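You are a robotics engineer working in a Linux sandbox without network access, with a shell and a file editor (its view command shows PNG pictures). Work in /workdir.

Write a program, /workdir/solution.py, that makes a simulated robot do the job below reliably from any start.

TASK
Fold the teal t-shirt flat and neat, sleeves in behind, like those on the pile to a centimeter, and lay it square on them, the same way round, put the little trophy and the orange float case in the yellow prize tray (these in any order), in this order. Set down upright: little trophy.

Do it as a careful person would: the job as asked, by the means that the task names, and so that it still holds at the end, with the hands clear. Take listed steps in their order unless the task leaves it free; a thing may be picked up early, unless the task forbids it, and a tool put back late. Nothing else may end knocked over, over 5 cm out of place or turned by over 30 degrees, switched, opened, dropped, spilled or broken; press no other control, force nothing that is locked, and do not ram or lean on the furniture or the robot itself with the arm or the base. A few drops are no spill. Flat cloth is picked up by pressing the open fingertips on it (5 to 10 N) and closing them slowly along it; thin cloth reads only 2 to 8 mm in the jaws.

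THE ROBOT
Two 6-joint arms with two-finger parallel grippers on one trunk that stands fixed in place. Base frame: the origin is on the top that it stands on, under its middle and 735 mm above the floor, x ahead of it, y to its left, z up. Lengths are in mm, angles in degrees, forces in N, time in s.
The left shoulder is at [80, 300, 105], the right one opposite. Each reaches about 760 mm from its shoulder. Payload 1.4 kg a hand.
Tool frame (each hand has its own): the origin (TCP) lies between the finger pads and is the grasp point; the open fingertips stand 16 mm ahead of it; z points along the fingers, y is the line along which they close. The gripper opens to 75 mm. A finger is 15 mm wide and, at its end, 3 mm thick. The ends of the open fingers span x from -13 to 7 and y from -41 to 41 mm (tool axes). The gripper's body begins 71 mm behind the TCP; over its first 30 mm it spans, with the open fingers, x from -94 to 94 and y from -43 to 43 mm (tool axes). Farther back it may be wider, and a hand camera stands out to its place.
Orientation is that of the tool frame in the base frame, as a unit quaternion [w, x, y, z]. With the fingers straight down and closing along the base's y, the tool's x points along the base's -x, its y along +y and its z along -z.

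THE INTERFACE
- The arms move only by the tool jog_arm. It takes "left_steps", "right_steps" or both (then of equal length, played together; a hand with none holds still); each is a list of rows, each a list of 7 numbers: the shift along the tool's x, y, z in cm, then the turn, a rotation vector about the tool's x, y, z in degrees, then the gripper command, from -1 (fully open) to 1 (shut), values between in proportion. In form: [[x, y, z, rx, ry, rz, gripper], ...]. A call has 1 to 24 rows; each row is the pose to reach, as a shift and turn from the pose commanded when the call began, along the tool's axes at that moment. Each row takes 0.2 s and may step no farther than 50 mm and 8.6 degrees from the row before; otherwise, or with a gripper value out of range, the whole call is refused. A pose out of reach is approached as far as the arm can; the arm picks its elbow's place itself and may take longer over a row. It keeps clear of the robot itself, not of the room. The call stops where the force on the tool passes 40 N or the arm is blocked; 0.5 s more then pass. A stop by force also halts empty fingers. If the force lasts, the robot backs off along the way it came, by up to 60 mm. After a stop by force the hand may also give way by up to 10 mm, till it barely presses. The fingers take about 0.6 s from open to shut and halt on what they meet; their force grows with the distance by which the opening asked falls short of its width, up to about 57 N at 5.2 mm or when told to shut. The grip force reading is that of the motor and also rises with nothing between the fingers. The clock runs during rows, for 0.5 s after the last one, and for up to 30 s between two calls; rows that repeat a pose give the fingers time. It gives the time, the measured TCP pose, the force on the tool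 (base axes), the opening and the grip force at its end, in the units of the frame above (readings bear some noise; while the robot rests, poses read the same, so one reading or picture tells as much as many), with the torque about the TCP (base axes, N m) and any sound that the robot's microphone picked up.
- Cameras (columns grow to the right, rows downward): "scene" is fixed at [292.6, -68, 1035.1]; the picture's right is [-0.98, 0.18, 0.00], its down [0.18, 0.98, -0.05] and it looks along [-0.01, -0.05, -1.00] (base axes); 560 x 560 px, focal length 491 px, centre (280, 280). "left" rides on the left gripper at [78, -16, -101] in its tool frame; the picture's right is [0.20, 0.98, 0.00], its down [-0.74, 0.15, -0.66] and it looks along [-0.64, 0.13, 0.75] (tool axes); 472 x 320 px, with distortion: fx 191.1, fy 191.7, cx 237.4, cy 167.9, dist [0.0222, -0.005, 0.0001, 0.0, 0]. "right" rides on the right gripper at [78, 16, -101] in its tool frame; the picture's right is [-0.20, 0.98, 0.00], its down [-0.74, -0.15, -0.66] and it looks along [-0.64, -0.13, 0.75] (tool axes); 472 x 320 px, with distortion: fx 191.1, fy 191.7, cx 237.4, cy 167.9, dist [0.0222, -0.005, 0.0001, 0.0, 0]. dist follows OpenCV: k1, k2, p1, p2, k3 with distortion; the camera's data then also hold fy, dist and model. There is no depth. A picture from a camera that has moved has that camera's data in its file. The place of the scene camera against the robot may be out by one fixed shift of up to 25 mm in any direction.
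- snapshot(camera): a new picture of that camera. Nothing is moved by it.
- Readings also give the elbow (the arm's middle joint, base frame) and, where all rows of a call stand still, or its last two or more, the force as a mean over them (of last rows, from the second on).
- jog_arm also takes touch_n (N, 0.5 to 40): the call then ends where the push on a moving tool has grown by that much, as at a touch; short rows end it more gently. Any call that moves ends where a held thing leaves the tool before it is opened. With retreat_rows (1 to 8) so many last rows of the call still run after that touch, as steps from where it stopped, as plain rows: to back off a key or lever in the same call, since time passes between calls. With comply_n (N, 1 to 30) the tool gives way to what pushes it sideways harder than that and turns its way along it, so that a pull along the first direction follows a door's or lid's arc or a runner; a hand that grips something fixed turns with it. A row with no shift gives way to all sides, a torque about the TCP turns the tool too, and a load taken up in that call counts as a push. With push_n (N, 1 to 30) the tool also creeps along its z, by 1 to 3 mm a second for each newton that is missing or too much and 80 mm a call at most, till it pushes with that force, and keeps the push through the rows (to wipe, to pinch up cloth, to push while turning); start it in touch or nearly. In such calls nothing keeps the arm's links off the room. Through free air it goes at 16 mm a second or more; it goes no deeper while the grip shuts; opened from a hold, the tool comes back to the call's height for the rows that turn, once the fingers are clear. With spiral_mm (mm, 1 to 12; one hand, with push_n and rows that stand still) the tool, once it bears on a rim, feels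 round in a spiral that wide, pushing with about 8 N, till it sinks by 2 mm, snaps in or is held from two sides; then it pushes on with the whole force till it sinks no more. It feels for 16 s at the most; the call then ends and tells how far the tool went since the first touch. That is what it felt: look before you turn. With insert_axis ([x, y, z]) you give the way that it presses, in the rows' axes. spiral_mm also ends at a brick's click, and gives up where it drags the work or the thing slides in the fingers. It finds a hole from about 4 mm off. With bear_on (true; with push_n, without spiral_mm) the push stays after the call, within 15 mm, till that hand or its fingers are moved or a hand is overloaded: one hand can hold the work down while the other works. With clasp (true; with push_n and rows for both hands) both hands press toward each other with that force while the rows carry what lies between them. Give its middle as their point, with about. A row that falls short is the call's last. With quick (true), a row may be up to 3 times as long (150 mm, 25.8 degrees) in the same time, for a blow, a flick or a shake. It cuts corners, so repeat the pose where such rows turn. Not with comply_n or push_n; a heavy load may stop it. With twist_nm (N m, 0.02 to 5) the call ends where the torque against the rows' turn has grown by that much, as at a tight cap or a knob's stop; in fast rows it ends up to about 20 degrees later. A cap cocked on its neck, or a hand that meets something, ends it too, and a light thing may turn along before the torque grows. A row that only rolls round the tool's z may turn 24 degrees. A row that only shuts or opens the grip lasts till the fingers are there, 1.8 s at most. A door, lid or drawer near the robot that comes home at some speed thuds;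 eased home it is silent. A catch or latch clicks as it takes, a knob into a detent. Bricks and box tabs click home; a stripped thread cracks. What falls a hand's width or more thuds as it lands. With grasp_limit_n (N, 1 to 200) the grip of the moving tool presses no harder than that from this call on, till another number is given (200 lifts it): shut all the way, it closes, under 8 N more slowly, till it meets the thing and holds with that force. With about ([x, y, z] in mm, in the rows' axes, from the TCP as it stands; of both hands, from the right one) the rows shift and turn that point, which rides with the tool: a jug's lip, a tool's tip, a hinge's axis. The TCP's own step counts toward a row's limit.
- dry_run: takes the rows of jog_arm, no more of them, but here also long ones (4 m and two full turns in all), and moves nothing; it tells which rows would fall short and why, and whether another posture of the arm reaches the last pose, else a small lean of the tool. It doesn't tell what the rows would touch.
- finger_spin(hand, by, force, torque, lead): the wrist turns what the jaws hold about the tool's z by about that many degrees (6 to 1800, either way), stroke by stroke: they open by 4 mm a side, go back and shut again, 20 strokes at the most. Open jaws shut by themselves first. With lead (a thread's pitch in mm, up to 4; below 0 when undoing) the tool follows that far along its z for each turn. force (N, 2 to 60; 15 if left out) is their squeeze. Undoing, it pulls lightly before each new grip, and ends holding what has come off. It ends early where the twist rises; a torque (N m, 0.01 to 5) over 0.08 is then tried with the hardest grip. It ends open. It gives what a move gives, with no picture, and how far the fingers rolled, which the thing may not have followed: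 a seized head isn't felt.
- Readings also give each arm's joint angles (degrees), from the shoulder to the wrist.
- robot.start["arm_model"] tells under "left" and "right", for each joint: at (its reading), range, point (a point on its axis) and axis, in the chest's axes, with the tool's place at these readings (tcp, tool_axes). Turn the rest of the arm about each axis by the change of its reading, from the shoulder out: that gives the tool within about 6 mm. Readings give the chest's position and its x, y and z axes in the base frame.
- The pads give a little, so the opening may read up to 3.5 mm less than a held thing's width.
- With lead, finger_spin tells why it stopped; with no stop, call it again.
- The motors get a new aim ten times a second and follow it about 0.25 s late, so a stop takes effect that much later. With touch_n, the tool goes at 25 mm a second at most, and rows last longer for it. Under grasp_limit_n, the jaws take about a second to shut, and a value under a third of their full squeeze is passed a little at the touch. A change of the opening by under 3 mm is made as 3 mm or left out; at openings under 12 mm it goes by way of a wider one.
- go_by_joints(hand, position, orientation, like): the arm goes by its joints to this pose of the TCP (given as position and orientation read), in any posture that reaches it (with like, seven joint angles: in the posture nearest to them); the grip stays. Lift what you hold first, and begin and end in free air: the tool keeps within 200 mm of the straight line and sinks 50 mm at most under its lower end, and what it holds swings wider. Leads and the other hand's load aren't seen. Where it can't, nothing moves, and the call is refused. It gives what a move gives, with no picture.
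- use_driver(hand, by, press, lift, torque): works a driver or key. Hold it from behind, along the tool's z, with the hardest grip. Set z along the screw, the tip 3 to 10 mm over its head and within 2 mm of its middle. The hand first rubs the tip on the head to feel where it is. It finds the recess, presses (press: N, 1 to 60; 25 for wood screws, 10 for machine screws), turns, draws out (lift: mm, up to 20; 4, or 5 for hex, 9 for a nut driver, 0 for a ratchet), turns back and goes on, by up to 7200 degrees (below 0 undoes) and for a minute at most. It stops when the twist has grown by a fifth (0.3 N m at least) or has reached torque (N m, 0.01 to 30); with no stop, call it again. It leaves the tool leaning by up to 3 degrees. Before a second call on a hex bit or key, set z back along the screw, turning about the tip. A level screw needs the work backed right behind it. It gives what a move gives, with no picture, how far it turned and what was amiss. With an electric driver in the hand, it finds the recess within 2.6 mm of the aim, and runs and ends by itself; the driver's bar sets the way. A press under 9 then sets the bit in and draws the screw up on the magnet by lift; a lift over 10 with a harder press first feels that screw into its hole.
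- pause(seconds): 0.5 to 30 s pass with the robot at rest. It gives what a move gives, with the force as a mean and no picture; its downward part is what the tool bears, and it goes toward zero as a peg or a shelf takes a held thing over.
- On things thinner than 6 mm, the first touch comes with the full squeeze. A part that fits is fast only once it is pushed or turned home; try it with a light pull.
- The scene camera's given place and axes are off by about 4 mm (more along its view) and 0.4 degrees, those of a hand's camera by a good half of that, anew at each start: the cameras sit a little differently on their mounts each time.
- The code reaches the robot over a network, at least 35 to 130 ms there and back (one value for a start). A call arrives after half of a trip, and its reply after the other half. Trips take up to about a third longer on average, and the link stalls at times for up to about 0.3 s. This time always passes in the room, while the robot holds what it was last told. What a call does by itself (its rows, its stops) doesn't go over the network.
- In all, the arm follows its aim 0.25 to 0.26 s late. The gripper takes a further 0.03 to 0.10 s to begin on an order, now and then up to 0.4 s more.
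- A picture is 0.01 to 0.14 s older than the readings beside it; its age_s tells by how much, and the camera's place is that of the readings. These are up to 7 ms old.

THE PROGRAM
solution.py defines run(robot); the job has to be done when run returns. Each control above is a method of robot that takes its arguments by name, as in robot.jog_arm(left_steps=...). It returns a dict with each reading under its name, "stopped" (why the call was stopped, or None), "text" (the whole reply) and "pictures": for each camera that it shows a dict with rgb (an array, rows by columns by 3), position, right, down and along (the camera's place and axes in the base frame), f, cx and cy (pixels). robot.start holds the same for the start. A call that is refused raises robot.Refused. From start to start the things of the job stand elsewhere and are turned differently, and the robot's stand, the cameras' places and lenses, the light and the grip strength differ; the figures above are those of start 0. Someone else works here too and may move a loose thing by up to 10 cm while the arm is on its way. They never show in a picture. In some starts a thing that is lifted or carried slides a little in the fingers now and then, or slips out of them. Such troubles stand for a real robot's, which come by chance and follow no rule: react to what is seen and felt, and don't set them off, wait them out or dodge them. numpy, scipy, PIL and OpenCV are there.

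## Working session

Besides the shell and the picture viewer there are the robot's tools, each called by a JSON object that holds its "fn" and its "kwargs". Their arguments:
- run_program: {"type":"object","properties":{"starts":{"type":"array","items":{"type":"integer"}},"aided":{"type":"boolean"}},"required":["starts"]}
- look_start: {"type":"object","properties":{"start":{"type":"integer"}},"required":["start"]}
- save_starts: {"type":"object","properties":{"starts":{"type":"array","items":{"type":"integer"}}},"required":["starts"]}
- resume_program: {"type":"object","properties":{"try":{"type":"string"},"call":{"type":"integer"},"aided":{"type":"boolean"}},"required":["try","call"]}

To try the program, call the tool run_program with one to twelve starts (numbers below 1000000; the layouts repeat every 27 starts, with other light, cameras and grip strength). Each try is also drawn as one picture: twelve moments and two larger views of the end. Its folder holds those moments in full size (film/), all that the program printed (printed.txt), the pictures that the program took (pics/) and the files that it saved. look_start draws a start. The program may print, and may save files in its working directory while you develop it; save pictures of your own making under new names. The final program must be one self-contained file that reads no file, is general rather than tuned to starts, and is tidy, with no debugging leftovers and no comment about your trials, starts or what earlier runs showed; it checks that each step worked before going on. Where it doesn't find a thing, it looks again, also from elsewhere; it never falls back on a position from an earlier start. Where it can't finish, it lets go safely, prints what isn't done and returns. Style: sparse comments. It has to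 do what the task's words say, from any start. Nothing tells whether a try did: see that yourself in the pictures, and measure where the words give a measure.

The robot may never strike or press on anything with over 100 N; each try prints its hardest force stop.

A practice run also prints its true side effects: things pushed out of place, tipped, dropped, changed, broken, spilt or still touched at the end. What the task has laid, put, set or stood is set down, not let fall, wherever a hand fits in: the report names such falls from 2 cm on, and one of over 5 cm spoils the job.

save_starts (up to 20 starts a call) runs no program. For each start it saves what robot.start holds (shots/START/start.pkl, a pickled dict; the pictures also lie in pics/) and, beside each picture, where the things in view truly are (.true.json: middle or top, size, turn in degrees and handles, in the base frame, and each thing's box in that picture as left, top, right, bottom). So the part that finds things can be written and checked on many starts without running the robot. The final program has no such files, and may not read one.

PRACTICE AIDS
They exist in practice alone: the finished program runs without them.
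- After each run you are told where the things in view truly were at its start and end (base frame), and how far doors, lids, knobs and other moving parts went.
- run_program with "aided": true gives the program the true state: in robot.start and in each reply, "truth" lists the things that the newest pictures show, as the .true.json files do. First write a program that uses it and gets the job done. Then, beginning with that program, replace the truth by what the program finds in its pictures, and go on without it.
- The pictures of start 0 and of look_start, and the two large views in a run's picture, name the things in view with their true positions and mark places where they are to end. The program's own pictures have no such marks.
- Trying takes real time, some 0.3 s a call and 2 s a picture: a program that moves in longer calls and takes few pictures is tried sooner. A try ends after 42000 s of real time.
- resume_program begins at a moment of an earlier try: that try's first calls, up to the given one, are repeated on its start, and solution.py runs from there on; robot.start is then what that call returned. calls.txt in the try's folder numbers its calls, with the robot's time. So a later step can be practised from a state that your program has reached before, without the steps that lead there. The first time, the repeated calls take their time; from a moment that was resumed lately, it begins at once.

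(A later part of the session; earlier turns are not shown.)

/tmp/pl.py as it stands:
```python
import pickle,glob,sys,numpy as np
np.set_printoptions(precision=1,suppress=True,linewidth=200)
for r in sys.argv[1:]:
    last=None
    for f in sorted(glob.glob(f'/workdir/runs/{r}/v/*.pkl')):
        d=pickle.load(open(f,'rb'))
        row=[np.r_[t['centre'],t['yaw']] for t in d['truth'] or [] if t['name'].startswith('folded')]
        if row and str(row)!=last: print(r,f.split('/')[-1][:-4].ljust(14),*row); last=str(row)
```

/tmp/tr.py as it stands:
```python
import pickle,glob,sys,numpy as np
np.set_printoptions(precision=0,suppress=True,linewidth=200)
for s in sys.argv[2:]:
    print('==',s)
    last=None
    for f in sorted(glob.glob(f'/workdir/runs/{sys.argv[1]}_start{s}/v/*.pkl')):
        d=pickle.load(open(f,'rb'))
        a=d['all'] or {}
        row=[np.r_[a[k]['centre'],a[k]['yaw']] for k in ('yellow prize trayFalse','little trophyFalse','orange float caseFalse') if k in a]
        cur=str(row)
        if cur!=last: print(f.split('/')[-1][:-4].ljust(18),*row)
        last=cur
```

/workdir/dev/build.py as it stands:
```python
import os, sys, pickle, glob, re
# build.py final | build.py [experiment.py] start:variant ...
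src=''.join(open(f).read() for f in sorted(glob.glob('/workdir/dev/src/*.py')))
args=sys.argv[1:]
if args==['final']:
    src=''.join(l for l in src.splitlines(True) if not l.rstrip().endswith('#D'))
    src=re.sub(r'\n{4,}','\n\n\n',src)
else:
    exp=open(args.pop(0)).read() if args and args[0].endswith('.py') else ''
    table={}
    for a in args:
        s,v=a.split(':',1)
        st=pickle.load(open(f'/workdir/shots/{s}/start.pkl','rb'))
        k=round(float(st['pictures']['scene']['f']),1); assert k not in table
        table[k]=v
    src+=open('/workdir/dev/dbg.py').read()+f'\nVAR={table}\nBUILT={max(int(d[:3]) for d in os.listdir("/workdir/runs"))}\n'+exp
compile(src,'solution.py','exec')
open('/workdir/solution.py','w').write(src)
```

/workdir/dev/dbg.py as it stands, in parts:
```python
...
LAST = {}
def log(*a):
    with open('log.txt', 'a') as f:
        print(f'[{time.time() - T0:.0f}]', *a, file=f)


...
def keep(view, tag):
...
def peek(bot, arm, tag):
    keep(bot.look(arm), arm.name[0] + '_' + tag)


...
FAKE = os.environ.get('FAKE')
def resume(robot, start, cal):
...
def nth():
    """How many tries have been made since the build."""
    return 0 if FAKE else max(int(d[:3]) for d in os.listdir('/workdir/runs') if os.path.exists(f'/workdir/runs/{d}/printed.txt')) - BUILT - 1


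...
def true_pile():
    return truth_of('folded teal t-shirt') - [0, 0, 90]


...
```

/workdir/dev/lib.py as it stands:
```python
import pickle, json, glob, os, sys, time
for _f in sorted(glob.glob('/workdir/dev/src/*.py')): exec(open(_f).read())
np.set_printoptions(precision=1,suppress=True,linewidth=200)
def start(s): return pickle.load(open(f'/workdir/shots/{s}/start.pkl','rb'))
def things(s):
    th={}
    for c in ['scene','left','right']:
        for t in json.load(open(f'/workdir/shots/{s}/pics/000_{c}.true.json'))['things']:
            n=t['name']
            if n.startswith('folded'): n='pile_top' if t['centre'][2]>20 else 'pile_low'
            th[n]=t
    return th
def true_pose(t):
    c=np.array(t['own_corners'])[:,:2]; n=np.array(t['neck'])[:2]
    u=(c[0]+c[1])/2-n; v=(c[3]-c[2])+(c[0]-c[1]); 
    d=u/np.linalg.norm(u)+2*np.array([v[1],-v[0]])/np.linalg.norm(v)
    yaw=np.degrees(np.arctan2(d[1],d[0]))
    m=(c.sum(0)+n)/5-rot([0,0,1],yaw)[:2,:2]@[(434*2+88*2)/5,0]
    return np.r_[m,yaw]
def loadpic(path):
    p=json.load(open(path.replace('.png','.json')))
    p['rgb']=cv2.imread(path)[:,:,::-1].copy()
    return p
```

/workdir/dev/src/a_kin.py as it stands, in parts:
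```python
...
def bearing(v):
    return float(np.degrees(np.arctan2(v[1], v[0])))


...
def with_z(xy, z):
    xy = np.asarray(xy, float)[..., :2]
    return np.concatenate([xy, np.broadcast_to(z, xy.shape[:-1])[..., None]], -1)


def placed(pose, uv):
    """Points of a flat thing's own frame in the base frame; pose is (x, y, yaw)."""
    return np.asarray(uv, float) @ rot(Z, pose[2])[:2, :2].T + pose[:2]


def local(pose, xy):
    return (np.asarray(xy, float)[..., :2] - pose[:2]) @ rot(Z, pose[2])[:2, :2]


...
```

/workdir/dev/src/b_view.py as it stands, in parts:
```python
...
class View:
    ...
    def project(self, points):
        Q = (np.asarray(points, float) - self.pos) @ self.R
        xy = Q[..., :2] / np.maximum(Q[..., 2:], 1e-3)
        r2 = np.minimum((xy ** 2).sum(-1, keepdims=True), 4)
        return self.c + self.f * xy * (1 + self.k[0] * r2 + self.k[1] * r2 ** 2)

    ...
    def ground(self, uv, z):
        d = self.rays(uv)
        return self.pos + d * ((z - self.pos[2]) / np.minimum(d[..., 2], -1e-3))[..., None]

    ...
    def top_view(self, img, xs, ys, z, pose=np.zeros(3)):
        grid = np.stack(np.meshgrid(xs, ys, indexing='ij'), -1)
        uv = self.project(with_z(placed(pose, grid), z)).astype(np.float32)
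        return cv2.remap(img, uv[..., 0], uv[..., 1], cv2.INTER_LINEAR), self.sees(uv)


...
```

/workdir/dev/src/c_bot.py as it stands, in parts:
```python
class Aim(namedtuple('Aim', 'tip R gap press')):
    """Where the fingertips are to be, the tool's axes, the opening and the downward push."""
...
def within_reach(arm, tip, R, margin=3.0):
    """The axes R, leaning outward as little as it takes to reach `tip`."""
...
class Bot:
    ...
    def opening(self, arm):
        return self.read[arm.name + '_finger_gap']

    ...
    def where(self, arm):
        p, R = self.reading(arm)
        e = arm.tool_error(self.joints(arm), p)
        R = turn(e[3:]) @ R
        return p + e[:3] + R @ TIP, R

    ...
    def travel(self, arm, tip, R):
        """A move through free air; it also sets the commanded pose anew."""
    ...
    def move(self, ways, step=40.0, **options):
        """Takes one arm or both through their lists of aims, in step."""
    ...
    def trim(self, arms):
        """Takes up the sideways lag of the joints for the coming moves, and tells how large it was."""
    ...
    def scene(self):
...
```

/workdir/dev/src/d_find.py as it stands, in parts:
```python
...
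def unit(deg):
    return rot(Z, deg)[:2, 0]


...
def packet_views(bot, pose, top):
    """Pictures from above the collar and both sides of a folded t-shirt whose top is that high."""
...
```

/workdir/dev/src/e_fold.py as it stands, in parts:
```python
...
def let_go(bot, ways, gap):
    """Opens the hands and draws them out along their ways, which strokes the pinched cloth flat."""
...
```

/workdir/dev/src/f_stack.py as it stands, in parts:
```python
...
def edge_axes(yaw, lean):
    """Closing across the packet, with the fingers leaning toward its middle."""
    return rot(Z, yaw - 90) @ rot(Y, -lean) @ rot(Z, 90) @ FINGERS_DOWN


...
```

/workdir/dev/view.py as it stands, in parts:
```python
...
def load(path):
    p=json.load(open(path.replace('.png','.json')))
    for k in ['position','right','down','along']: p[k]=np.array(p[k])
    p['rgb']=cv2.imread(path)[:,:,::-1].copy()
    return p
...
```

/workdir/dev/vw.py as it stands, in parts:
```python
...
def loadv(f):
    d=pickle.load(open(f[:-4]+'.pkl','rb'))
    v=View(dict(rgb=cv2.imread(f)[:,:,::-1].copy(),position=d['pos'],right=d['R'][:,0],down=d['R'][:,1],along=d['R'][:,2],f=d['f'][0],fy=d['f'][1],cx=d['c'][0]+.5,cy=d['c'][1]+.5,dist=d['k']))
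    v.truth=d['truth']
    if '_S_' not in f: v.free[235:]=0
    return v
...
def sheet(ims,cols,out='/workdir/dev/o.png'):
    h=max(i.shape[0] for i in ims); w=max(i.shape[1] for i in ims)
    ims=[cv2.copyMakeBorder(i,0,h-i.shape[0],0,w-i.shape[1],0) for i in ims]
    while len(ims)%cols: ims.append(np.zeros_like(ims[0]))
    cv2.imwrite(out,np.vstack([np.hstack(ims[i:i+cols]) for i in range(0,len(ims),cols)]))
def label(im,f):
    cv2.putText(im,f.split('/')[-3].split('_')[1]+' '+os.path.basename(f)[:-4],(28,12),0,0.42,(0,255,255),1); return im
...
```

```bash
cd /workdir; cat > /tmp/co.py <<'E'
# co.py RUN starts : the packet's true corners, in its own frame on the table and in the pile's frame on the pile
import sys,glob; _a=sys.argv; sys.argv=_a[:1]
exec(open('/workdir/dev/vw.py').read())
for s in _a[2:]:
    last=None; print('==',s)
    fs=sorted(glob.glob(f'/workdir/runs/{_a[1]}_start{s}/v/*.pkl'))
    k=[i for i,f in enumerate(fs) if 'S_half.' in f]
    for f in fs[k[0]:] if k else []:
        d=pickle.load(open(f,'rb')); a=d['all']; t=a.get('teal t-shirtFalse') or a.get('teal t-shirtTrue')
        if not any(x['name']=='teal t-shirt' for x in d['truth']) or any(x in f for x in('edge','over','laid')): continue
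        c=np.array(t['corners']); p=a['folded teal t-shirtTrue']
        if t['centre'][2]>30: fr=np.r_[p['centre'][:2],p['yaw']-90]
        else:
            m=c[:,:2].mean(0); y=bearing(m-t['neck'][:2]); l=local(np.r_[m,y],c); o=np.argsort(np.arctan2(l[:,1],l[:,0]))
            e=(c[o[1]]-c[o[0]]+c[o[2]]-c[o[3]]); fr=np.r_[m,bearing(e)]
        l=local(fr,c); o=np.argsort(np.arctan2(l[:,1],l[:,0]))
        if last is not None and np.abs(c-last).max()<6: continue
        last=c
        print(f.split('/')[-1][:-4].ljust(12),np.round(fr).astype(int),*np.round(np.c_[l,c[:,2]][o]).astype(int),'neck',np.round(local(fr,t['neck'])).astype(int),'mid',np.round(local(fr,t['centre'])).astype(int),'top',t['top_z'])
E
python3 /tmp/co.py 025 0 6 7 9 12 16 20 22 25 26 | sed 's/  */ /g;s/\[ /[/g'
```

```text
== 0
20_S_half [444 -41 -176] [-84 -96 2] [87 -99 11] [101 99 14] [-104 96 28] neck [-112 8] mid [2 3] top 39.0
21_S_packet [378 151 -162] [-85 -95 2] [86 -99 9] [102 99 15] [-103 95 30] neck [-111 8] mid [2 4] top 39.0
22_S_packet [366 142 7] [-86 -91 2] [88 -98 11] [102 98 17] [-104 91 30] neck [-111 6] mid [3 4] top 37.0
23_S_packet [440 195 7] [-86 -92 2] [87 -99 11] [103 99 16] [-105 92 30] neck [-110 6] mid [4 5] top 37.0
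35_l_packet [414 431 7] [-54 -106 41] [126 -90 55] [85 106 54] [-92 82 51] neck [-82 -6] mid [22 -2] top 82.0
== 6
20_S_half [484 66 -169] [-96 -87 28] [103 -94 17] [101 94 23] [-108 87 20] neck [-109 6] mid [4 3] top 39.0
21_S_packet [326 -50 -170] [-95 -86 30] [104 -94 16] [99 94 23] [-108 86 16] neck [-109 4] mid [4 3] top 38.0
22_S_packet [321 -56 1] [-95 -86 28] [102 -94 17] [100 94 23] [-107 86 13] neck [-109 4] mid [4 3] top 37.0
23_S_packet [426 17 -4] [-96 -86 28] [101 -94 17] [101 94 23] [-107 86 14] neck [-110 4] mid [4 3] top 37.0
31_l_packet [430 260 -2] [-71 -104 57] [122 -95 64] [103 90 50] [-109 49 44] neck [-92 -4] mid [17 -8] top 76.0
== 7
24_S_half [470 90 -171] [-96 -79 24] [108 -93 15] [100 93 17] [-112 79 14] neck [-111 5] mid [7 2] top 39.0
25_S_packet [354 91 -171] [-95 -78 24] [107 -93 15] [99 93 16] [-111 78 15] neck [-111 5] mid [8 3] top 39.0
26_S_packet [348 86 -21] [-94 -81 23] [107 -92 16] [100 92 16] [-113 81 12] neck [-112 4] mid [7 3] top 38.0
27_S_packet [388 112 -27] [-93 -81 24] [108 -93 15] [98 93 15] [-113 81 11] neck [-112 3] mid [7 3] top 38.0
31_S_packet [392 110 -23] [-92 -81 24] [108 -92 15] [99 92 15] [-114 81 11] neck [-112 4] mid [7 2] top 38.0
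39_l_packet [482 328 -22] [-65 -98 59] [138 -74 50] [79 113 68] [-83 56 56] neck [-81 -6] mid [25 3] top 85.0
== 9
18_S_half [450 -51 179] [-98 -86 28] [105 -99 18] [97 99 19] [-105 86 27] neck [-109 -5] mid [7 -3] top 41.0
19_S_packet [375 148 -173] [-98 -83 31] [104 -100 17] [98 100 19] [-104 83 22] neck [-109 -4] mid [8 -3] top 40.0
20_S_packet [361 149 8] [-95 -80 33] [104 -98 18] [98 98 6] [-107 80 24] neck [-109 -8] mid [8 -2] top 39.0
21_S_packet [470 223 6] [-95 -78 36] [103 -99 17] [98 99 6] [-106 78 25] neck [-108 -9] mid [8 -3] top 39.0
29_l_packet [442 454 8] [-73 -89 69] [128 -85 63] [96 112 54] [-67 61 48] neck [-87 -9] mid [26 -3] top 84.0
== 12
18_S_half [454 58 -177] [-98 -85 20] [98 -96 23] [105 96 7] [-104 85 15] neck [-108 9] mid [7 3] top 36.0
19_S_packet [318 -40 -176] [-99 -84 22] [99 -96 23] [105 96 7] [-104 84 16] neck [-110 9] mid [8 3] top 36.0
20_S_packet [311 -36 11] [-101 -83 17] [98 -96 27] [105 96 7] [-102 83 21] neck [-110 12] mid [7 2] top 36.0
21_S_packet [375 52 6] [-101 -82 18] [98 -97 27] [105 97 7] [-102 82 21] neck [-110 10] mid [8 2] top 36.0
29_l_packet [352 287 6] [-83 -94 55] [119 -88 57] [86 108 49] [-94 72 49] neck [-82 6] mid [15 -1] top 78.0
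== 16
21_S_half [465 72 -168] [-96 -88 26] [101 -100 19] [101 100 13] [-106 88 15] neck [-110 5] mid [3 1] top 34.0
22_S_packet [276 38 -167] [-92 -89 5] [97 -100 18] [102 100 13] [-107 89 18] neck [-112 7] mid [2 2] top 34.0
23_S_packet [287 55 -1] [-93 -91 31] [101 -98 18] [92 98 21] [-99 91 2] neck [-112 -2] mid [0 -2] top 32.0
27_S_packet [290 82 -1] [-90 -86 4] [98 -99 19] [101 99 21] [-109 86 16] neck [-109 8] mid [2 3] top 33.0
35_l_packet [287 324 -1] [-71 -101 62] [125 -88 56] [82 107 56] [-96 77 48] neck [-86 -7] mid [16 0] top 79.0
== 20
18_S_half [450 -52 -179] [-101 -82 21] [99 -99 9] [100 99 15] [-97 82 26] neck [-108 -2] mid [6 1] top 38.0
19_S_packet [384 146 -165] [-102 -89 20] [97 -98 8] [92 98 17] [-87 89 5] neck [-111 -10] mid [2 -3] top 39.0
20_S_packet [369 152 -2] [-99 -89 17] [96 -98 8] [90 98 17] [-87 89 5] neck [-109 -13] mid [1 -3] top 39.0
21_S_packet [511 209 -5] [-99 -89 19] [96 -99 8] [91 99 16] [-88 89 5] neck [-109 -13] mid [1 -3] top 38.0
29_l_packet [514 445 -2] [-66 -107 51] [130 -90 48] [82 104 44] [-79 69 57] neck [-85 -23] mid [23 -8] top 85.0
== 22
20_S_half [478 100 -162] [-91 -90 18] [101 -100 12] [97 100 9] [-108 90 26] neck [-111 6] mid [5 1] top 39.0
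21_S_packet [310 41 -161] [-91 -89 19] [101 -100 11] [97 100 9] [-107 89 28] neck [-111 6] mid [6 1] top 38.0
22_S_packet [299 39 -5] [-87 -89 24] [101 -100 14] [96 100 8] [-110 89 24] neck [-111 3] mid [5 0] top 36.0
26_S_packet [456 89 7] [-87 -88 24] [101 -101 12] [96 101 8] [-109 88 24] neck [-111 3] mid [5 1] top 37.0
34_l_packet [429 322 6] [-106 -113 29] [26 -204 2] [150 -83 51] [38 97 61] neck [-79 -22] mid [21 -45] top 76.0
== 25
16_S_half [467 61 -174] [-96 -97 26] [86 -106 20] [86 106 13] [-77 97 2] neck [-107 -4] mid [0 -1] top 37.0
17_S_packet [319 50 -176] [-93 -95 27] [89 -106 20] [85 106 14] [-82 95 2] neck [-106 -7] mid [1 -3] top 38.0
21_S_packet [326 81 15] [-93 -95 21] [89 -103 21] [85 103 21] [-81 95 2] neck [-101 -2] mid [2 -3] top 39.0
25_S_packet [327 99 0] [-92 -91 25] [91 -104 21] [85 104 20] [-83 91 2] neck [-104 -2] mid [2 -3] top 38.0
33_l_packet [284 331 11] [-69 -130 2] [121 -122 47] [104 78 49] [-72 69 55] neck [-78 -27] mid [24 -30] top 75.0
== 26
16_S_half [452 -50 -180] [-97 -88 25] [99 -104 14] [95 104 12] [-97 88 15] neck [-109 0] mid [7 -4] top 42.0
17_S_packet [324 45 -180] [-96 -86 27] [98 -105 14] [95 105 12] [-97 86 18] neck [-106 -1] mid [8 -3] top 41.0
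21_S_packet [316 58 9] [-96 -85 23] [100 -105 16] [93 105 11] [-97 85 17] neck [-104 1] mid [8 -3] top 41.0
22_S_packet [493 129 16] [-95 -82 27] [102 -105 15] [92 105 10] [-99 82 14] neck [-103 -4] mid [9 -5] top 41.0
30_l_packet [430 357 17] [-94 -117 47] [31 -205 12] [144 -90 46] [41 100 57] neck [-72 -25] mid [21 -47] top 76.0
```

```bash
cd /workdir
cp /tmp/co.py /tmp/tr.py /tmp/pl.py dev/ 2>/dev/null
for s in 0 12; do grep -n "pile \[" runs/025_start$s/log.txt | head -2 | cut -c1-150;  grep -B4 -A12 "edge down" runs/025_start$s/log.txt | cut -c1-170 | grep -v STATE; done; sed -n 170,200p runs/025_start0/calls.txt | cut -c1-80; for s in 22 25 26; do grep -E "\] (gap |edge down|packet )" runs/025_start$s/log.txt | tail -3 | cut -c1-100; done; cat dev/e14.py | head -30
```

```text
39:[93] pile [414.6 433.1   5.9] 0.7430555555555556 true [414. 431.   7.]
186:[1288] STATE halfheld centre [361.2  -0.8] neck [474.2   1.7] top 39.0 corners [450.4  38.8 448.1 -24.2 393.4  43.  352.1 -10.8] pile [334.4 474.3
[2274]  t=200.2 l aim=[431.8 290.9  90. ] d=[ 2.6 -0.4 -2.5] dr=[ 0.2 -0.6  0.1] F=[-9.1 -1.4 -2.5] gap=70.4 gf=0.1 
[2277]  t=201.5 l aim=[431.8 290.9  60. ] d=[-0.8 -1.2  0.3] dr=[ 0.  -0.2  0. ] F=[-1.4  0.3  0.7] gap=38.4 gf=0.1 
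[2278]  t=202.3 l aim=[431.8 290.9  46. ] d=[-0.1 -0.1  2. ] dr=[ 0.  -0.3  0. ] F=[-3.  -2.  -0.4] gap=38.4 gf=0.0 
[2294]  t=203.7 l aim=[431.8 290.9   5. ] d=[-1.4  0.8 -0.6] dr=[ 0.4  0.3 -0.1] F=[3.1 1.  4.7] gap=38.1 gf=0.1 
[2294] edge down [ 4.7 91.4] 4.401231748638251
[2355]  t=205.8 l aim=[433.8 272.    4.4] d=[-4.   4.6 -1.1] dr=[0.4 1.2 0.2] F=[0.5 2.7 6.7] gap=7.1 gf=8.9 
[2358] pic v/31_l_edge
[2362] pic v/32_S_edge
[2362] edge {'centre': [444.0, 203.0, 12.0], 'top_z': 37.0, 'own_corners': [[355.0, 158.0, 10.0], [354.0, 218.0, 10.0], [417.0, 158.0, 16.0], [451.0, 214.0, 6.0]], 'lies_
[2362] gap 7.1 [ 2.5 76.5]
[2476]  t=209.9 l aim=[417.4 464.  135. ] d=[-1.5 -0.6 -0.5] dr=[  7.7 -16.7   0.7] F=[ 0.8  0.2 -0.9] gap=4.7 gf=57.4 
[2479] pic v/33_l_over
[2531]  t=211.9 l aim=[411.7 518.7  56. ] d=[ 3.2 -3.3  2.3] dr=[  6.8 -11.    0.2] F=[-6.2 -7.5 -1.3] gap=4.7 gf=57.0 
[2534] pic v/34_l_laid
[2534] laid [ 8.8 81.9]
39:[90] pile [351.5 284.3   5.7] 0.6597222222222222 true [352. 287.   6.]
176:[1169] STATE halfheld centre [356.5  -3.4] neck [429.3  -9.3] top 49.0 corners [434.4  30.5 441.9 -35.  373.3  30.7 385.8 -54.1] pile [273.9 232.3
[2028]  t=176.4 l aim=[372.4 146.   90. ] d=[-1.3 -0.4  1.1] dr=[ 0.1 -0.5 -0.3] F=[5.7 0.1 2.7] gap=70.3 gf=0.0 
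[2030]  t=177.7 l aim=[372.4 146.   60. ] d=[ 1.5 -0.6  1.7] dr=[ 0.1  0.1 -0. ] F=[0.9 0.  1.5] gap=38.2 gf=0.2 
[2032]  t=178.4 l aim=[372.4 146.   46. ] d=[0.2 0.2 2.1] dr=[ 0.2 -0.  -0. ] F=[-0.8  1.   2.7] gap=38.2 gf=0.1 
[2052]  t=179.8 l aim=[372.4 146.    5. ] d=[-2.   2.2  2.4] dr=[0.3 0.1 0.2] F=[ 2.  -1.9  6.9] gap=38.2 gf=0.2 
[2052] edge down [ 4.1 94.6] 7.395605940285687
[2131]  t=181.8 l aim=[373.6 127.    7.4] d=[-4.2  5.3  0.8] dr=[0.4 0.7 0.2] F=[-1.   3.   7.3] gap=4.3 gf=56.8 
[2134] pic v/25_l_edge
[2138] pic v/26_S_edge
[2138] edge {'centre': [382.0, 59.0, 11.0], 'top_z': 36.0, 'own_corners': [[308.0, 13.0, 6.0], [292.0, 80.0, 8.0], [372.0, 24.0, 7.0], [349.0, 105.0, 15.0]], 'lies_open':
[2138] gap 4.3 [ 2.1 78.8]
[2274]  t=185.4 l aim=[354.3 317.  160. ] d=[-0.4  1.4 -2.9] dr=[ 1.3 -8.5  0. ] F=[4.3 0.5 1.9] gap=4.3 gf=56.8 
[2278] pic v/27_l_over
[2340]  t=187.1 l aim=[348.8 371.7  56. ] d=[-1.3 -2.7  3.4] dr=[ 0.1 -0.   0.1] F=[-3.4 -4.2  1.2] gap=4.3 gf=56.4 
[2342] pic v/28_l_laid
[2342] laid [ 4.4 84.7]
170 181.2 s snapshot
171 182.6 s go_by_joints
172 182.7 s snapshot
173 184.3 s go_by_joints
174 186.0 s go_by_joints
175 187.0 s jog_arm
176 188.4 s jog_arm
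177 189.4 s jog_arm
178 190.8 s jog_arm
179 192.5 s go_by_joints
180 192.6 s snapshot
181 194.2 s go_by_joints
182 194.3 s snapshot
183 195.5 s go_by_joints
184 195.6 s snapshot
185 196.9 s go_by_joints
186 197.0 s snapshot
187 198.6 s go_by_joints
188 200.2 s go_by_joints
189 201.5 s jog_arm
190 202.3 s jog_arm
191 203.7 s jog_arm
192 205.8 s jog_arm
193 205.8 s snapshot
194 205.9 s snapshot
195 209.9 s jog_arm
196 209.9 s snapshot
197 211.9 s jog_arm
198 211.9 s snapshot
199 214.5 s jog_arm
200 214.6 s snapshot
[2344] edge down [ 4.2 94.2] 4.71226484576137
[2417] gap 3.3 [ 2.6 81.2]
[2661] grip little trophy [ 395.9 -231.3    2.1] gap 33.9 tilt 0.0
[2268] gap 3.5 [ 0.7 83.1]
[2510] grip little trophy [ 383.4 -328.3   -2.2] gap 33.5 tilt 0.0
[2571] grip orange float case [ 488.6 -232.4   -3.1] gap 33.6 tilt 0.0
[2278] gap 3.5 [ 4.9 80.8]
[2517] grip little trophy [ 397.8 -287.1    2.4] gap 33.5 tilt 0.0
[2567] grip orange float case [ 523.7 -211.     1.2] gap 33.5 tilt 0.0
def trial(bot, shirt, side, tag, u_in=12, depth=16, gap=32, off=0, roll=None, high=0.45, endz=20, du=0, across=0, keepit=True, endv=40, open=30):
    arm, other = bot.arms[::side]
    spot = lambda u, v: placed(shirt.pose, [u, v * side])
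    out, corner = unit(shirt.pose[2] + 103 * side), unit(shirt.pose[2] + 45 * side)
    sleeve = spot(*SLEEVE_TIP) - 9 * out
    inner = spot(436 - u_in, 166.5 - depth)
    heading = bearing(inner - other.base) - off * side
    R = leaning(other, with_z(inner, 10), heading + 90, 36)
    c = R[:2, 1] * np.sign(R[1, 1]) * side
    roll = 1.6 * abs(heading) if roll is None else roll
    hem = Pinch(inner + c * gap / 2, R, gap, -c * gap / 2, -corner) if not across else Pinch(spot(*HEM_CORNER) - across * corner, R, gap, np.zeros(2), -corner)
    touched = pinch(bot, {other: hem, arm: Pinch(sleeve, upright(arm, with_z(sleeve, 20), closing=bearing(out)), 28, -14 * out, -out)})
    peek(bot, other, tag + 'shut')
    grips = {hand: min(local(shirt.pose, tips) * [1, side], key=lambda uv: uv[1]) for hand, tips in touched.items()}
    starts = {hand: hand.aim.but(press=0) for hand in grips}
    begins = {hand: local(shirt.pose, hand.aim.tip) * [1, side] for hand in grips}
    ends = {arm: 200 - grips[arm][1], other: endv}
    log(tag, 'grips', local(shirt.pose, touched[other]).ravel(), 'tilt', np.degrees(np.arccos(-R[2, 2])), 'roll', roll)

    def at(hand, t):
        (u, v), start = begins[hand], starts[hand]
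        share = 0.35 * (1 - np.cos(np.pi * t)) + 0.3 * t
        if hand is arm:
            tip = with_z(spot(u, v + (ends[hand] - v) * share), start.tip[2] + 2 + 14 * t + 0.4 * (v - ends[hand]) * np.sin(np.pi * t))
            return Aim(tip, tilted(arm, tip, rot(Z, -26 * side * t) @ start.R, 30 * min(1, t / 0.75)), 0, 0)
        tip = with_z(spot(u + du * min(1, 3 * t), v + (ends[hand] - v) * share), start.tip[2] + 2 + (endz - 2) * t + high * (v - ends[hand]) * np.sin(np.pi * t))
        return Aim(tip, rot(start.R[:, 2], roll * side * t) @ start.R, 0, 0)
    shirt.lift_side(side)
    for part in (range(9), range(9, 17)):
        bot.move({hand: [at(hand, k / 16) for k in part] for hand in grips}, step=45)
```

```bash
cd /workdir; cat > dev/pv.py <<'E'
# pv.py COLS z files : pictures drawn from above in the top pile shirt's frame, with its outline and the shirt's true points
import sys; _a=sys.argv; sys.argv=_a[:1]
exec(open('/workdir/dev/vw.py').read())
ims=[]; res=float(os.environ.get('RES',1.0)); V0=float(os.environ.get('V0',-150))
for f in [f for f in _a[3:] if f.endswith('png')]:
    v=loadv(f); a=pickle.load(open(f[:-4]+'.pkl','rb'))['all']; p=a['folded teal t-shirtTrue']; fr=np.r_[p['centre'][:2],p['yaw']-90]
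    im=v.top_view(v.rgb,np.arange(-150,150,res),np.arange(V0,140,res),float(_a[2]),fr)[0][:,:,::-1].copy()
    px=lambda uv:(int(round((uv[1]-V0)/res)),int(round((uv[0]+150)/res)))
    cv2.rectangle(im,px((-114.5,-94.5)),px((114.5,94.5)),(0,0,255),1)
    t=a.get('teal t-shirtFalse')
    for c in t['corners']+[t['neck']]: cv2.circle(im,px(local(fr,v.ground(v.project(np.array(c)),float(_a[2])))),2,(0,255,255),-1)
    ims.append(label(im,f))
sheet(ims,int(_a[1]))
E
python3 dev/pv.py 4 55 $(for s in 0 6 7 9 12 16 20 22 25 26; do ls runs/025_start$s/v/*_S_survey.png | tail -1; done)
```

```text
(no output)
```

View /workdir/dev/o.png

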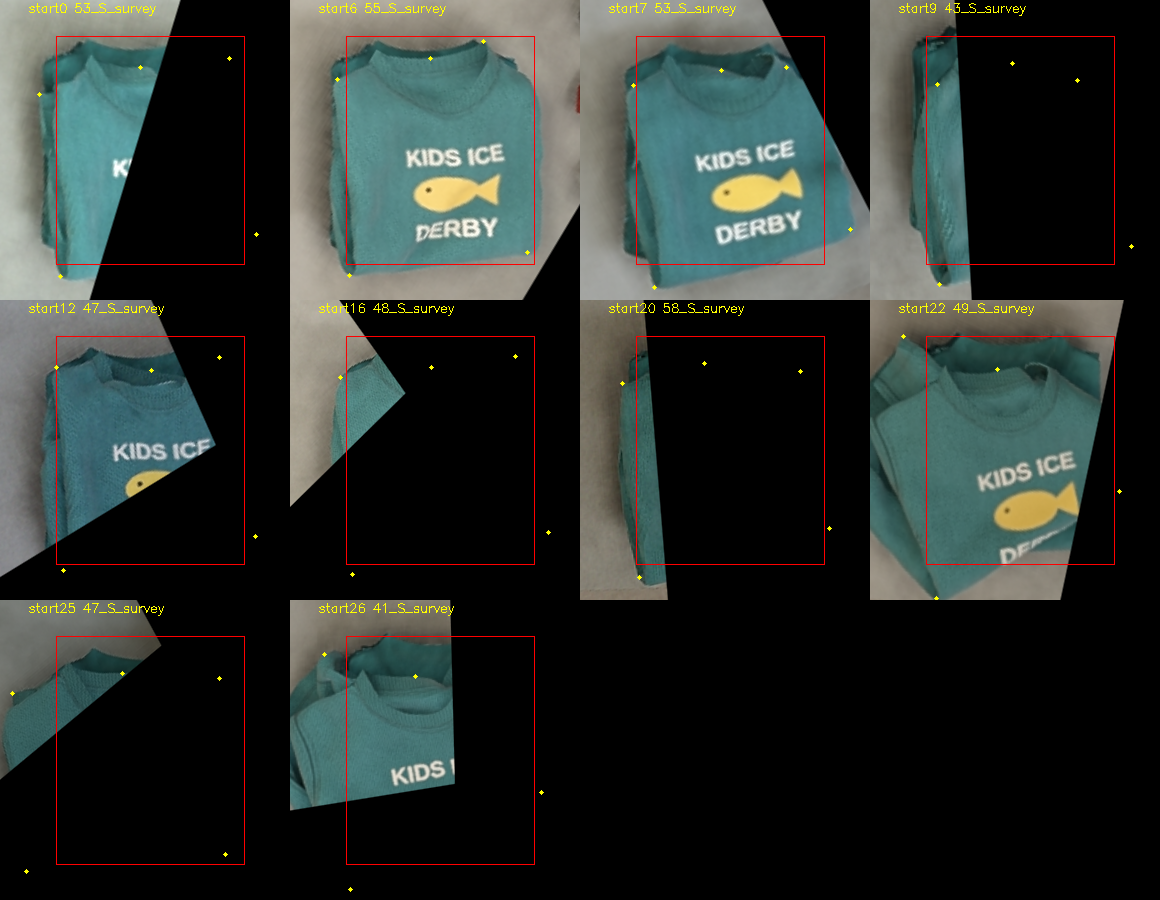

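```bash
cd /workdir; grep -E "\] (pile \[|packet )" runs/025_start6/log.txt | cut -c1-100; grep -B6 "edge down" runs/025_start6/log.txt | cut -c1-80; awk '$2>165 && $2<190' runs/025_start6/calls.txt | tr '\n' ';'
cat > dev/e15.py <<'E'


def corners_log(bot, tag, pile, arm=None):
    keep(bot.scene(), 'S_' + tag)
    if FAKE: return
    t = LAST['all']['teal t-shirtFalse'] if 'teal t-shirtFalse' in LAST['all'] else None
    c = np.array(t['corners']); l = local(pile, c); o = np.argsort(bearing_all(l - l.mean(0)))
    log('CORN', tag, *np.round(np.c_[l, c[:, 2]][o]).astype(int), 'neck', np.round(np.r_[local(pile, t['neck']), t['neck'][2]]), 'hem', np.round(np.c_[local(pile, np.array(t['own_corners'][:2])), np.array(t['own_corners'])[:2, 2]]).ravel(), 'top', t['top_z'], 'pile', local(pile, true_pile()), round(true_pile()[2] - pile[2]))


def bearing_all(l):
    return np.arctan2(l[:, 1], l[:, 0])


def transfer(bot, pose, size, pile, lean=25, carry=30, bite=26, along=4, slack=10, gap=40, path=None, du=0, twist=0, out=30):
    arm, left = bot.left, unit(pose[2] + 90)
    edge = placed(pose, [along, size[1] / 2])
    v0, v1 = local(pile, edge)[1] - bite, size[1] / 2 - bite + slack
    R = within_reach(arm, with_z(edge, 20), edge_axes(pose[2], lean))
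    inner, down = with_z(edge - bite * left, 0), R[:, 1] * -np.sign(R[2, 1])
    def at(g, z, press=0):
        return Aim(inner + with_z(down, 0) * g / 2 + (z - down[2] * g / 2) * Z, R, g, press)
    bot.travel(arm, at(gap, 80).tip, R)
    for z in (55, 40):
        bot.move({arm: [at(gap, z)]})
        bot.trim([arm])
    bot.move({arm: [at(gap, 8), at(gap, 0, 3)]}, step=15)
    z = bot.where(arm)[0][2] - at(gap, 0).tip[2]
    log('edge down', local(pose, bot.where(arm)[0]), z)
    bot.move({arm: [at(g, min(z, 0), 6) for g in [*np.linspace(gap, 0, 7), 0, 0]]})
    peek(bot, arm, 'edge'); log('gap', bot.opening(arm), local(pose, bot.where(arm)[0])); corners_log(bot, 'edge', pile)
    for k, part in enumerate(path(v0, v1)):
        bot.move({arm: [Aim(with_z(placed(pile, [along + du * (v1 - v) / (v1 - v0) * min(1, (v - v0) / 60), v]), z), edge_axes(pile[2] + twist, carry), 0, 0) for v, z in part]}, step=25)
        bot.trim([arm])
        peek(bot, arm, f'p{k}'); corners_log(bot, f'p{k}', pile)
    log('laid', local(pile, bot.where(arm)[0]), bot.where(arm)[0][2])
    let_go(bot, {arm: out * unit(pile[2] + 90)}, 24)
    corners_log(bot, 'end', pile)


def run(robot):
    bot = resume(robot, 6, '025_start6')
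    pose, size, pile = np.array([419., 22.1, -3.7]), np.array([224.8, 196.]), PILE
    low = lambda v0, v1: [[(v0, 25), (v0 + 10, 65), (v0 + 35, 85), (-80, 88)], [(-40, 85), (-10, 62), (10, 56)], [(v1, 54)]]
    mid = lambda v0, v1: [[(v0, 25), (v0 + 12, 85), (v0 + 45, 112), (-80, 115)], [(-50, 110), (-15, 70), (5, 56)], [(v1, 54)]]
    V = [dict(path=low), dict(path=mid), dict(path=low, lean=40, carry=45, gap=44, bite=30)][nth()]
    transfer(bot, pose, size, pile, **V)
E
```

```text
[94] pile [430.1 257.2  -2.7] 0.6944444444444444 true [430. 260.  -2.]
[1341] STATE halfheld centre [361.6  -5.3] neck [470.7  -8.9] top 54.0 corners [430.7  11.6 448.1 -2
[1409] STATE half centre [361.6  -5.3] neck [475.   -7.6] top 39.0 corners [430.9  12.6 448.1 -27.1 
[1643] packet [331.8 -51.7 191.7] [225.5 197.9] 0.8662952646239555
[1643] STATE packet centre [10.1  0.3] neck [-103.5    4.3] top 38.0 corners [-63.  -17.3 -78.   23.
[2046] packet [313.4 -51.9   1.4] [229.4 196.3] 0.8536977491961415
[2046] STATE packet centre [11.5 -1.4] neck [-101.5   -0.6] top 37.0 corners [-61.  -22.6 -76.   19.
[2235] packet [419.   22.1  -3.7] [224.8 196. ] 2.72246656925811
[2235] STATE packet centre [11.1 -1.4] neck [-102.3    1.3] top 37.0 corners [-61.7 -22.1 -75.4  20.
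[2340] STATE edge centre [10.9  2.6] neck [-102.7    8.3] top 37.0 corners [-62.  -17.1 -76.8  25.  
[2448] STATE over centre [ 20.6 -33.3] neck [-72.1 -22.7] top 149.0 corners [-49.2 -61.7 -50.8  -5.7
[2496] STATE laid centre [17.2 -4.4] neck [-92.   -2.6] top 77.0 corners [-53.3 -37.8 -70.8  14.4  -
[2560] STATE onpile centre [17.2 -5.4] neck [-92.   -2.6] top 76.0 corners [-53.3 -37.8 -70.8  13.4 
[2235] STATE packet centre [11.1 -1.4] neck [-102.3    1.3] top 37.0 corners [-6
[2235] print [np.float64(-0.17136296986996813)] [454.2  26.   22. ]
[2240]  t=179.0 l aim=[430.8 112.5  90. ] d=[-0.9 -2.5  0.1] dr=[-0.1 -0.3 -0.6]
[2242]  t=180.2 l aim=[430.8 112.5  60. ] d=[-1.2 -2.   1.6] dr=[ 0.1 -0.  -0.5]
[2244]  t=181.0 l aim=[430.8 112.5  46. ] d=[-0.  -0.8  3. ] dr=[-0.  -0.1 -0.3]
[2261]  t=182.4 l aim=[430.8 112.5   5. ] d=[-2.2  1.9 -0.4] dr=[ 0.7  0.3 -0.2]
[2261] edge down [ 3.7 92.7] 4.573994330401796
161 165.2 s jog_arm;162 167.4 s jog_arm;163 168.8 s jog_arm;164 170.6 s go_by_joints;165 170.6 s snapshot;166 172.5 s go_by_joints;167 172.6 s snapshot;168 173.7 s go_by_joints;169 173.8 s snapshot;170 175.2 s go_by_joints;171 175.2 s snapshot;172 177.0 s go_by_joints;173 179.0 s go_by_joints;174 180.2 s jog_arm;175 181.0 s jog_arm;176 182.4 s jog_arm;177 184.4 s jog_arm;178 184.4 s snapshot;179 184.5 s snapshot;180 188.3 s jog_arm;181 188.3 s snapshot;
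```

```bash
cd /workdir; sed -i 's/PILE$/np.array([430.1, 257.2, -2.7])/' dev/e15.py; python3 dev/build.py dev/e15.py && python3 dev/fake.py 6 | tail -8
```

```text
[0] edge down [ 1.5 93.6] -8.92137900185018
[0] gap 3.5 [-1.9 79.4]
[1] laid [ 4. 82.] 54.00206417019825
6 calls 12 t 16
```

{"fn": "resume_program", "kwargs": {"try": "025_start6", "call": 172, "aided": true}}

```text
start 6: the program ran to its end; ended at 196 s after 23 calls; force stops 0; side effects: none; picture: runs/026_start6/film.png
truly, at the start (base frame, mm): teal t-shirt middle [356.0, -110.0, 2.0], its own corners (two of the hem, then the upper outer ends) [[587.0, 57.0, 2.0], [587.0, -276.0, 2.0], [241.0, -362.0, 3.0], [241.0, 142.0, 3.0]], the middle of its top edge [153.0, -110.0, 2.0], 100% lying open; little trophy middle [559.0, -314.0, 26.0], turned -123.0 degrees; derby tray top [349.0, -459.0, 4.0], turned 40.0 degrees; orange float case middle [453.0, -336.0, 11.0], turned -160.0 degrees; folded teal t-shirt middle [430.0, 260.0, 31.0], turned 88.0 degrees; folded teal t-shirt middle [432.0, 259.0, 10.0], turned 85.0 degrees; spoon case middle [392.0, 457.0, 8.0], turned 82.0 degrees; jig case middle [482.0, 460.0, 8.0], turned 96.0 degrees; sinker tin middle [302.0, 455.0, 8.0], turned 90.0 degrees; yellow prize tray middle [349.0, -459.0, 14.0], turned 40.0 degrees; flat box left side middle [399.0, 541.0, 2.0], turned to 0.0 degrees (shut 90.0, open 0.0); flat box left back ear middle [305.0, 541.0, 2.0], turned to 0.0 degrees (shut 90.0, open 0.0); flat box left front ear middle [495.0, 541.0, 2.0], turned to -0.0 degrees (shut 90.0, open 0.0); flat box left lid wing middle [213.0, 551.0, 2.0], turned to 0.0 degrees (shut 90.0, open 0.0); flat box middle [399.0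, 655.0, 2.0], turned 90.0 degrees; flat box front wall middle [493.0, 655.0, 2.0], turned to -0.0 degrees (shut 90.0, open 0.0)
truly, at the end (base frame, mm): teal t-shirt middle [453.0, 208.0, 42.0], its own corners (two of the hem, then the upper outer ends) [[361.0, 277.0, 46.0], [451.0, 229.0, 43.0], [424.0, 162.0, 29.0], [424.0, 228.0, 54.0]], the middle of its top edge [391.0, 181.0, 69.0], 29% lying open; little trophy middle [559.0, -314.0, 26.0], turned -123.0 degrees; derby tray top [349.0, -459.0, 4.0], turned 40.0 degrees; orange float case middle [453.0, -336.0, 11.0], turned -160.0 degrees; flat box left lid wing middle [213.0, 551.0, 2.0], turned to 0.0 degrees (shut 90.0, open 0.0); sinker tin middle [302.0, 455.0, 8.0], turned 90.0 degrees; flat box left back ear middle [305.0, 541.0, 2.0], turned to 0.0 degrees (shut 90.0, open 0.0); yellow prize tray middle [349.0, -459.0, 14.0], turned 40.0 degrees; flat box lid middle [215.0, 655.0, 2.0], turned to -0.0 degrees (shut 90.0, open 0.0); spoon case middle [392.0, 457.0, 8.0], turned 82.0 degrees; flat box left side middle [399.0, 541.0, 2.0], turned to 0.0 degrees (shut 90.0, open 0.0); folded teal t-shirt middle [421.0, 308.0, 31.0], turned 103.0 degrees; jig case middle [482.0, 460.0, 8.0], turned 96.0 degrees; flat box left front ear middle [495.0, 541.0, 2.0], turned to -0.0 degrees (shut 90.0, open 0.0); folded teal t-shirt middle [432.0, 261.0, 10.0], turned 86.0 degrees; flat box front wall middle [493.0, 655.0, 2.0], turned to -0.0 degrees (shut 90.0, open 0.0)
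truly, parts that move: flat box left side turns from 90 (shut) to 0 (open) degrees: 0 at the start, 0 to 0 on the way, 0 at the end; flat box left back ear turns from 90 (shut) to 0 (open) degrees: 0 at the start, 0 to 0 on the way, 0 at the end; flat box left front ear turns from 90 (shut) to 0 (open) degrees: -0 at the start, -0 to -0 on the way, -0 at the end; flat box left lid wing turns from 90 (shut) to 0 (open) degrees: 0 at the start, 0 to 0 on the way, 0 at the end; flat box front wall turns from 90 (shut) to 0 (open) degrees: -0 at the start, -0 to -0 on the way, -0 at the end; flat box right side turns from 90 (shut) to 0 (open) degrees: 0 at the start, 0 to 0 on the way, 0 at the end; flat box inner wall turns from 90 (shut) to 0 (open) degrees: 0 at the start, 0 to 0 on the way, 0 at the end; flat box wall top turns from 90 (shut) to 0 (open) degrees: -0 at the start, -0 to -0 on the way, -0 at the end
```

{"fn": "resume_program", "kwargs": {"try": "025_start6", "call": 172, "aided": true}}

```text
start 6: the program ran to its end; ended at 197 s after 23 calls; force stops 0; side effects: none; picture: runs/027_start6/film.png
truly, at the start (base frame, mm): teal t-shirt middle [356.0, -110.0, 2.0], its own corners (two of the hem, then the upper outer ends) [[587.0, 57.0, 2.0], [587.0, -276.0, 2.0], [241.0, -362.0, 3.0], [241.0, 142.0, 3.0]], the middle of its top edge [153.0, -110.0, 2.0], 100% lying open; little trophy middle [559.0, -314.0, 26.0], turned -123.0 degrees; derby tray top [349.0, -459.0, 4.0], turned 40.0 degrees; orange float case middle [453.0, -336.0, 11.0], turned -160.0 degrees; folded teal t-shirt middle [430.0, 260.0, 31.0], turned 88.0 degrees; folded teal t-shirt middle [432.0, 259.0, 10.0], turned 85.0 degrees; spoon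 case middle [392.0, 457.0, 8.0], turned 82.0 degrees; jig case middle [482.0, 460.0, 8.0], turned 96.0 degrees; sinker tin middle [302.0, 455.0, 8.0], turned 90.0 degrees; yellow prize tray middle [349.0, -459.0, 14.0], turned 40.0 degrees; flat box left side middle [399.0, 541.0, 2.0], turned to 0.0 degrees (shut 90.0, open 0.0); flat box left back ear middle [305.0, 541.0, 2.0], turned to 0.0 degrees (shut 90.0, open 0.0); flat box left front ear middle [495.0, 541.0, 2.0], turned to -0.0 degrees (shut 90.0, open 0.0); flat box left lid wing middle [213.0, 551.0, 2.0], turned to 0.0 degrees (shut 90.0, open 0.0); flat box middle [399.0, 655.0, 2.0], turned 90.0 degrees; flat box front wall middle [493.0, 655.0, 2.0], turned to -0.0 degrees (shut 90.0, open 0.0)
truly, at the end (base frame, mm): teal t-shirt middle [446.0, 205.0, 50.0], its own corners (two of the hem, then the upper outer ends) [[347.0, 284.0, 54.0], [418.0, 239.0, 43.0], [419.0, 157.0, 42.0], [416.0, 224.0, 53.0]], the middle of its top edge [382.0, 176.0, 82.0], 28% lying open; little trophy middle [559.0, -314.0, 26.0], turned -123.0 degrees; derby tray top [349.0, -459.0, 4.0], turned 40.0 degrees; orange float case middle [453.0, -336.0, 11.0], turned -160.0 degrees; flat box left lid wing middle [213.0, 551.0, 2.0], turned to 0.0 degrees (shut 90.0, open 0.0); sinker tin middle [302.0, 455.0, 8.0], turned 90.0 degrees; flat box left back ear middle [305.0, 541.0, 2.0], turned to 0.0 degrees (shut 90.0, open 0.0); yellow prize tray middle [349.0, -459.0, 14.0], turned 40.0 degrees; flat box lid middle [215.0, 655.0, 2.0], turned to -0.0 degrees (shut 90.0, open 0.0); spoon case middle [392.0, 457.0, 8.0], turned 82.0 degrees; flat box left side middle [399.0, 541.0, 2.0], turned to 0.0 degrees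 (shut 90.0, open 0.0); jig case middle [482.0, 460.0, 8.0], turned 96.0 degrees; folded teal t-shirt middle [430.0, 260.0, 31.0], turned 88.0 degrees; flat box left front ear middle [495.0, 541.0, 2.0], turned to -0.0 degrees (shut 90.0, open 0.0); folded teal t-shirt middle [432.0, 259.0, 10.0], turned 85.0 degrees; flat box front wall middle [493.0, 655.0, 2.0], turned to -0.0 degrees (shut 90.0, open 0.0)
truly, parts that move: flat box left side turns from 90 (shut) to 0 (open) degrees: 0 at the start, 0 to 0 on the way, 0 at the end; flat box left back ear turns from 90 (shut) to 0 (open) degrees: 0 at the start, 0 to 0 on the way, 0 at the end; flat box left front ear turns from 90 (shut) to 0 (open) degrees: -0 at the start, -0 to -0 on the way, -0 at the end; flat box left lid wing turns from 90 (shut) to 0 (open) degrees: 0 at the start, 0 to 0 on the way, 0 at the end; flat box front wall turns from 90 (shut) to 0 (open) degrees: -0 at the start, -0 to -0 on the way, -0 at the end; flat box lid turns from 90 (shut) to 0 (open) degrees: -0 at the start, -0 to -0 on the way, -0 at the end; flat box inner wall turns from 90 (shut) to 0 (open) degrees: 0 at the start, 0 to 0 on the way, 0 at the end; flat box wall top turns from 90 (shut) to 0 (open) degrees: -0 at the start, -0 to -0 on the way, -0 at the end
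```

{"fn": "resume_program", "kwargs": {"try": "025_start6", "call": 172, "aided": true}}

```text
start 6: the program ran to its end; ended at 197 s after 23 calls; force stops 0; side effects: none; picture: runs/028_start6/film.png
truly, at the start (base frame, mm): teal t-shirt middle [356.0, -110.0, 2.0], its own corners (two of the hem, then the upper outer ends) [[587.0, 57.0, 2.0], [587.0, -276.0, 2.0], [241.0, -362.0, 3.0], [241.0, 142.0, 3.0]], the middle of its top edge [153.0, -110.0, 2.0], 100% lying open; little trophy middle [559.0, -314.0, 26.0], turned -123.0 degrees; derby tray top [349.0, -459.0, 4.0], turned 40.0 degrees; orange float case middle [453.0, -336.0, 11.0], turned -160.0 degrees; folded teal t-shirt middle [430.0, 260.0, 31.0], turned 88.0 degrees; folded teal t-shirt middle [432.0, 259.0, 10.0], turned 85.0 degrees; spoon case middle [392.0, 457.0, 8.0], turned 82.0 degrees; jig case middle [482.0, 460.0, 8.0], turned 96.0 degrees; sinker tin middle [302.0, 455.0, 8.0], turned 90.0 degrees; yellow prize tray middle [349.0, -459.0, 14.0], turned 40.0 degrees; flat box left side middle [399.0, 541.0, 2.0], turned to 0.0 degrees (shut 90.0, open 0.0); flat box left back ear middle [305.0, 541.0, 2.0], turned to 0.0 degrees (shut 90.0, open 0.0); flat box left front ear middle [495.0, 541.0, 2.0], turned to -0.0 degrees (shut 90.0, open 0.0); flat box left lid wing middle [213.0, 551.0, 2.0], turned to 0.0 degrees (shut 90.0, open 0.0); flat box middle [399.0, 655.0, 2.0], turned 90.0 degrees; flat box front wall middle [493.0, 655.0, 2.0], turned to -0.0 degrees (shut 90.0, open 0.0)
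truly, at the end (base frame, mm): teal t-shirt middle [435.0, -5.0, 13.0], its own corners (two of the hem, then the upper outer ends) [[370.0, 83.0, 13.0], [491.0, 155.0, 28.0], [398.0, -55.0, 14.0], [408.0, 15.0, 9.0]], the middle of its top edge [377.0, -5.0, 37.0], 34% lying open; little trophy middle [559.0, -314.0, 26.0], turned -123.0 degrees; derby tray top [349.0, -459.0, 4.0], turned 40.0 degrees; orange float case middle [453.0, -336.0, 11.0], turned -160.0 degrees; flat box left lid wing middle [213.0, 551.0, 2.0], turned to 0.0 degrees (shut 90.0, open 0.0); sinker tin middle [302.0, 455.0, 8.0], turned 90.0 degrees; flat box left back ear middle [305.0, 541.0, 2.0], turned to 0.0 degrees (shut 90.0, open 0.0); yellow prize tray middle [349.0, -459.0, 14.0], turned 40.0 degrees; flat box lid middle [215.0, 655.0, 2.0], turned to -0.0 degrees (shut 90.0, open 0.0); spoon case middle [392.0, 457.0, 8.0], turned 82.0 degrees; flat box left side middle [399.0, 541.0, 2.0], turned to 0.0 degrees (shut 90.0, open 0.0); jig case middle [482.0, 460.0, 8.0], turned 96.0 degrees; folded teal t-shirt middle [430.0, 260.0, 31.0], turned 88.0 degrees; flat box left front ear middle [495.0, 541.0, 2.0], turned to -0.0 degrees (shut 90.0, open 0.0); folded teal t-shirt middle [432.0, 259.0, 10.0], turned 85.0 degrees
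truly, parts that move: flat box left side turns from 90 (shut) to 0 (open) degrees: 0 at the start, 0 to 0 on the way, 0 at the end; flat box left back ear turns from 90 (shut) to 0 (open) degrees: 0 at the start, 0 to 0 on the way, 0 at the end; flat box left front ear turns from 90 (shut) to 0 (open) degrees: -0 at the start, -0 to -0 on the way, -0 at the end; flat box left lid wing turns from 90 (shut) to 0 (open) degrees: 0 at the start, 0 to 0 on the way, 0 at the end; flat box front wall turns from 90 (shut) to 0 (open) degrees: -0 at the start, -0 to -0 on the way, -0 at the end; flat box lid turns from 90 (shut) to 0 (open) degrees: -0 at the start, -0 to -0 on the way, -0 at the end
```

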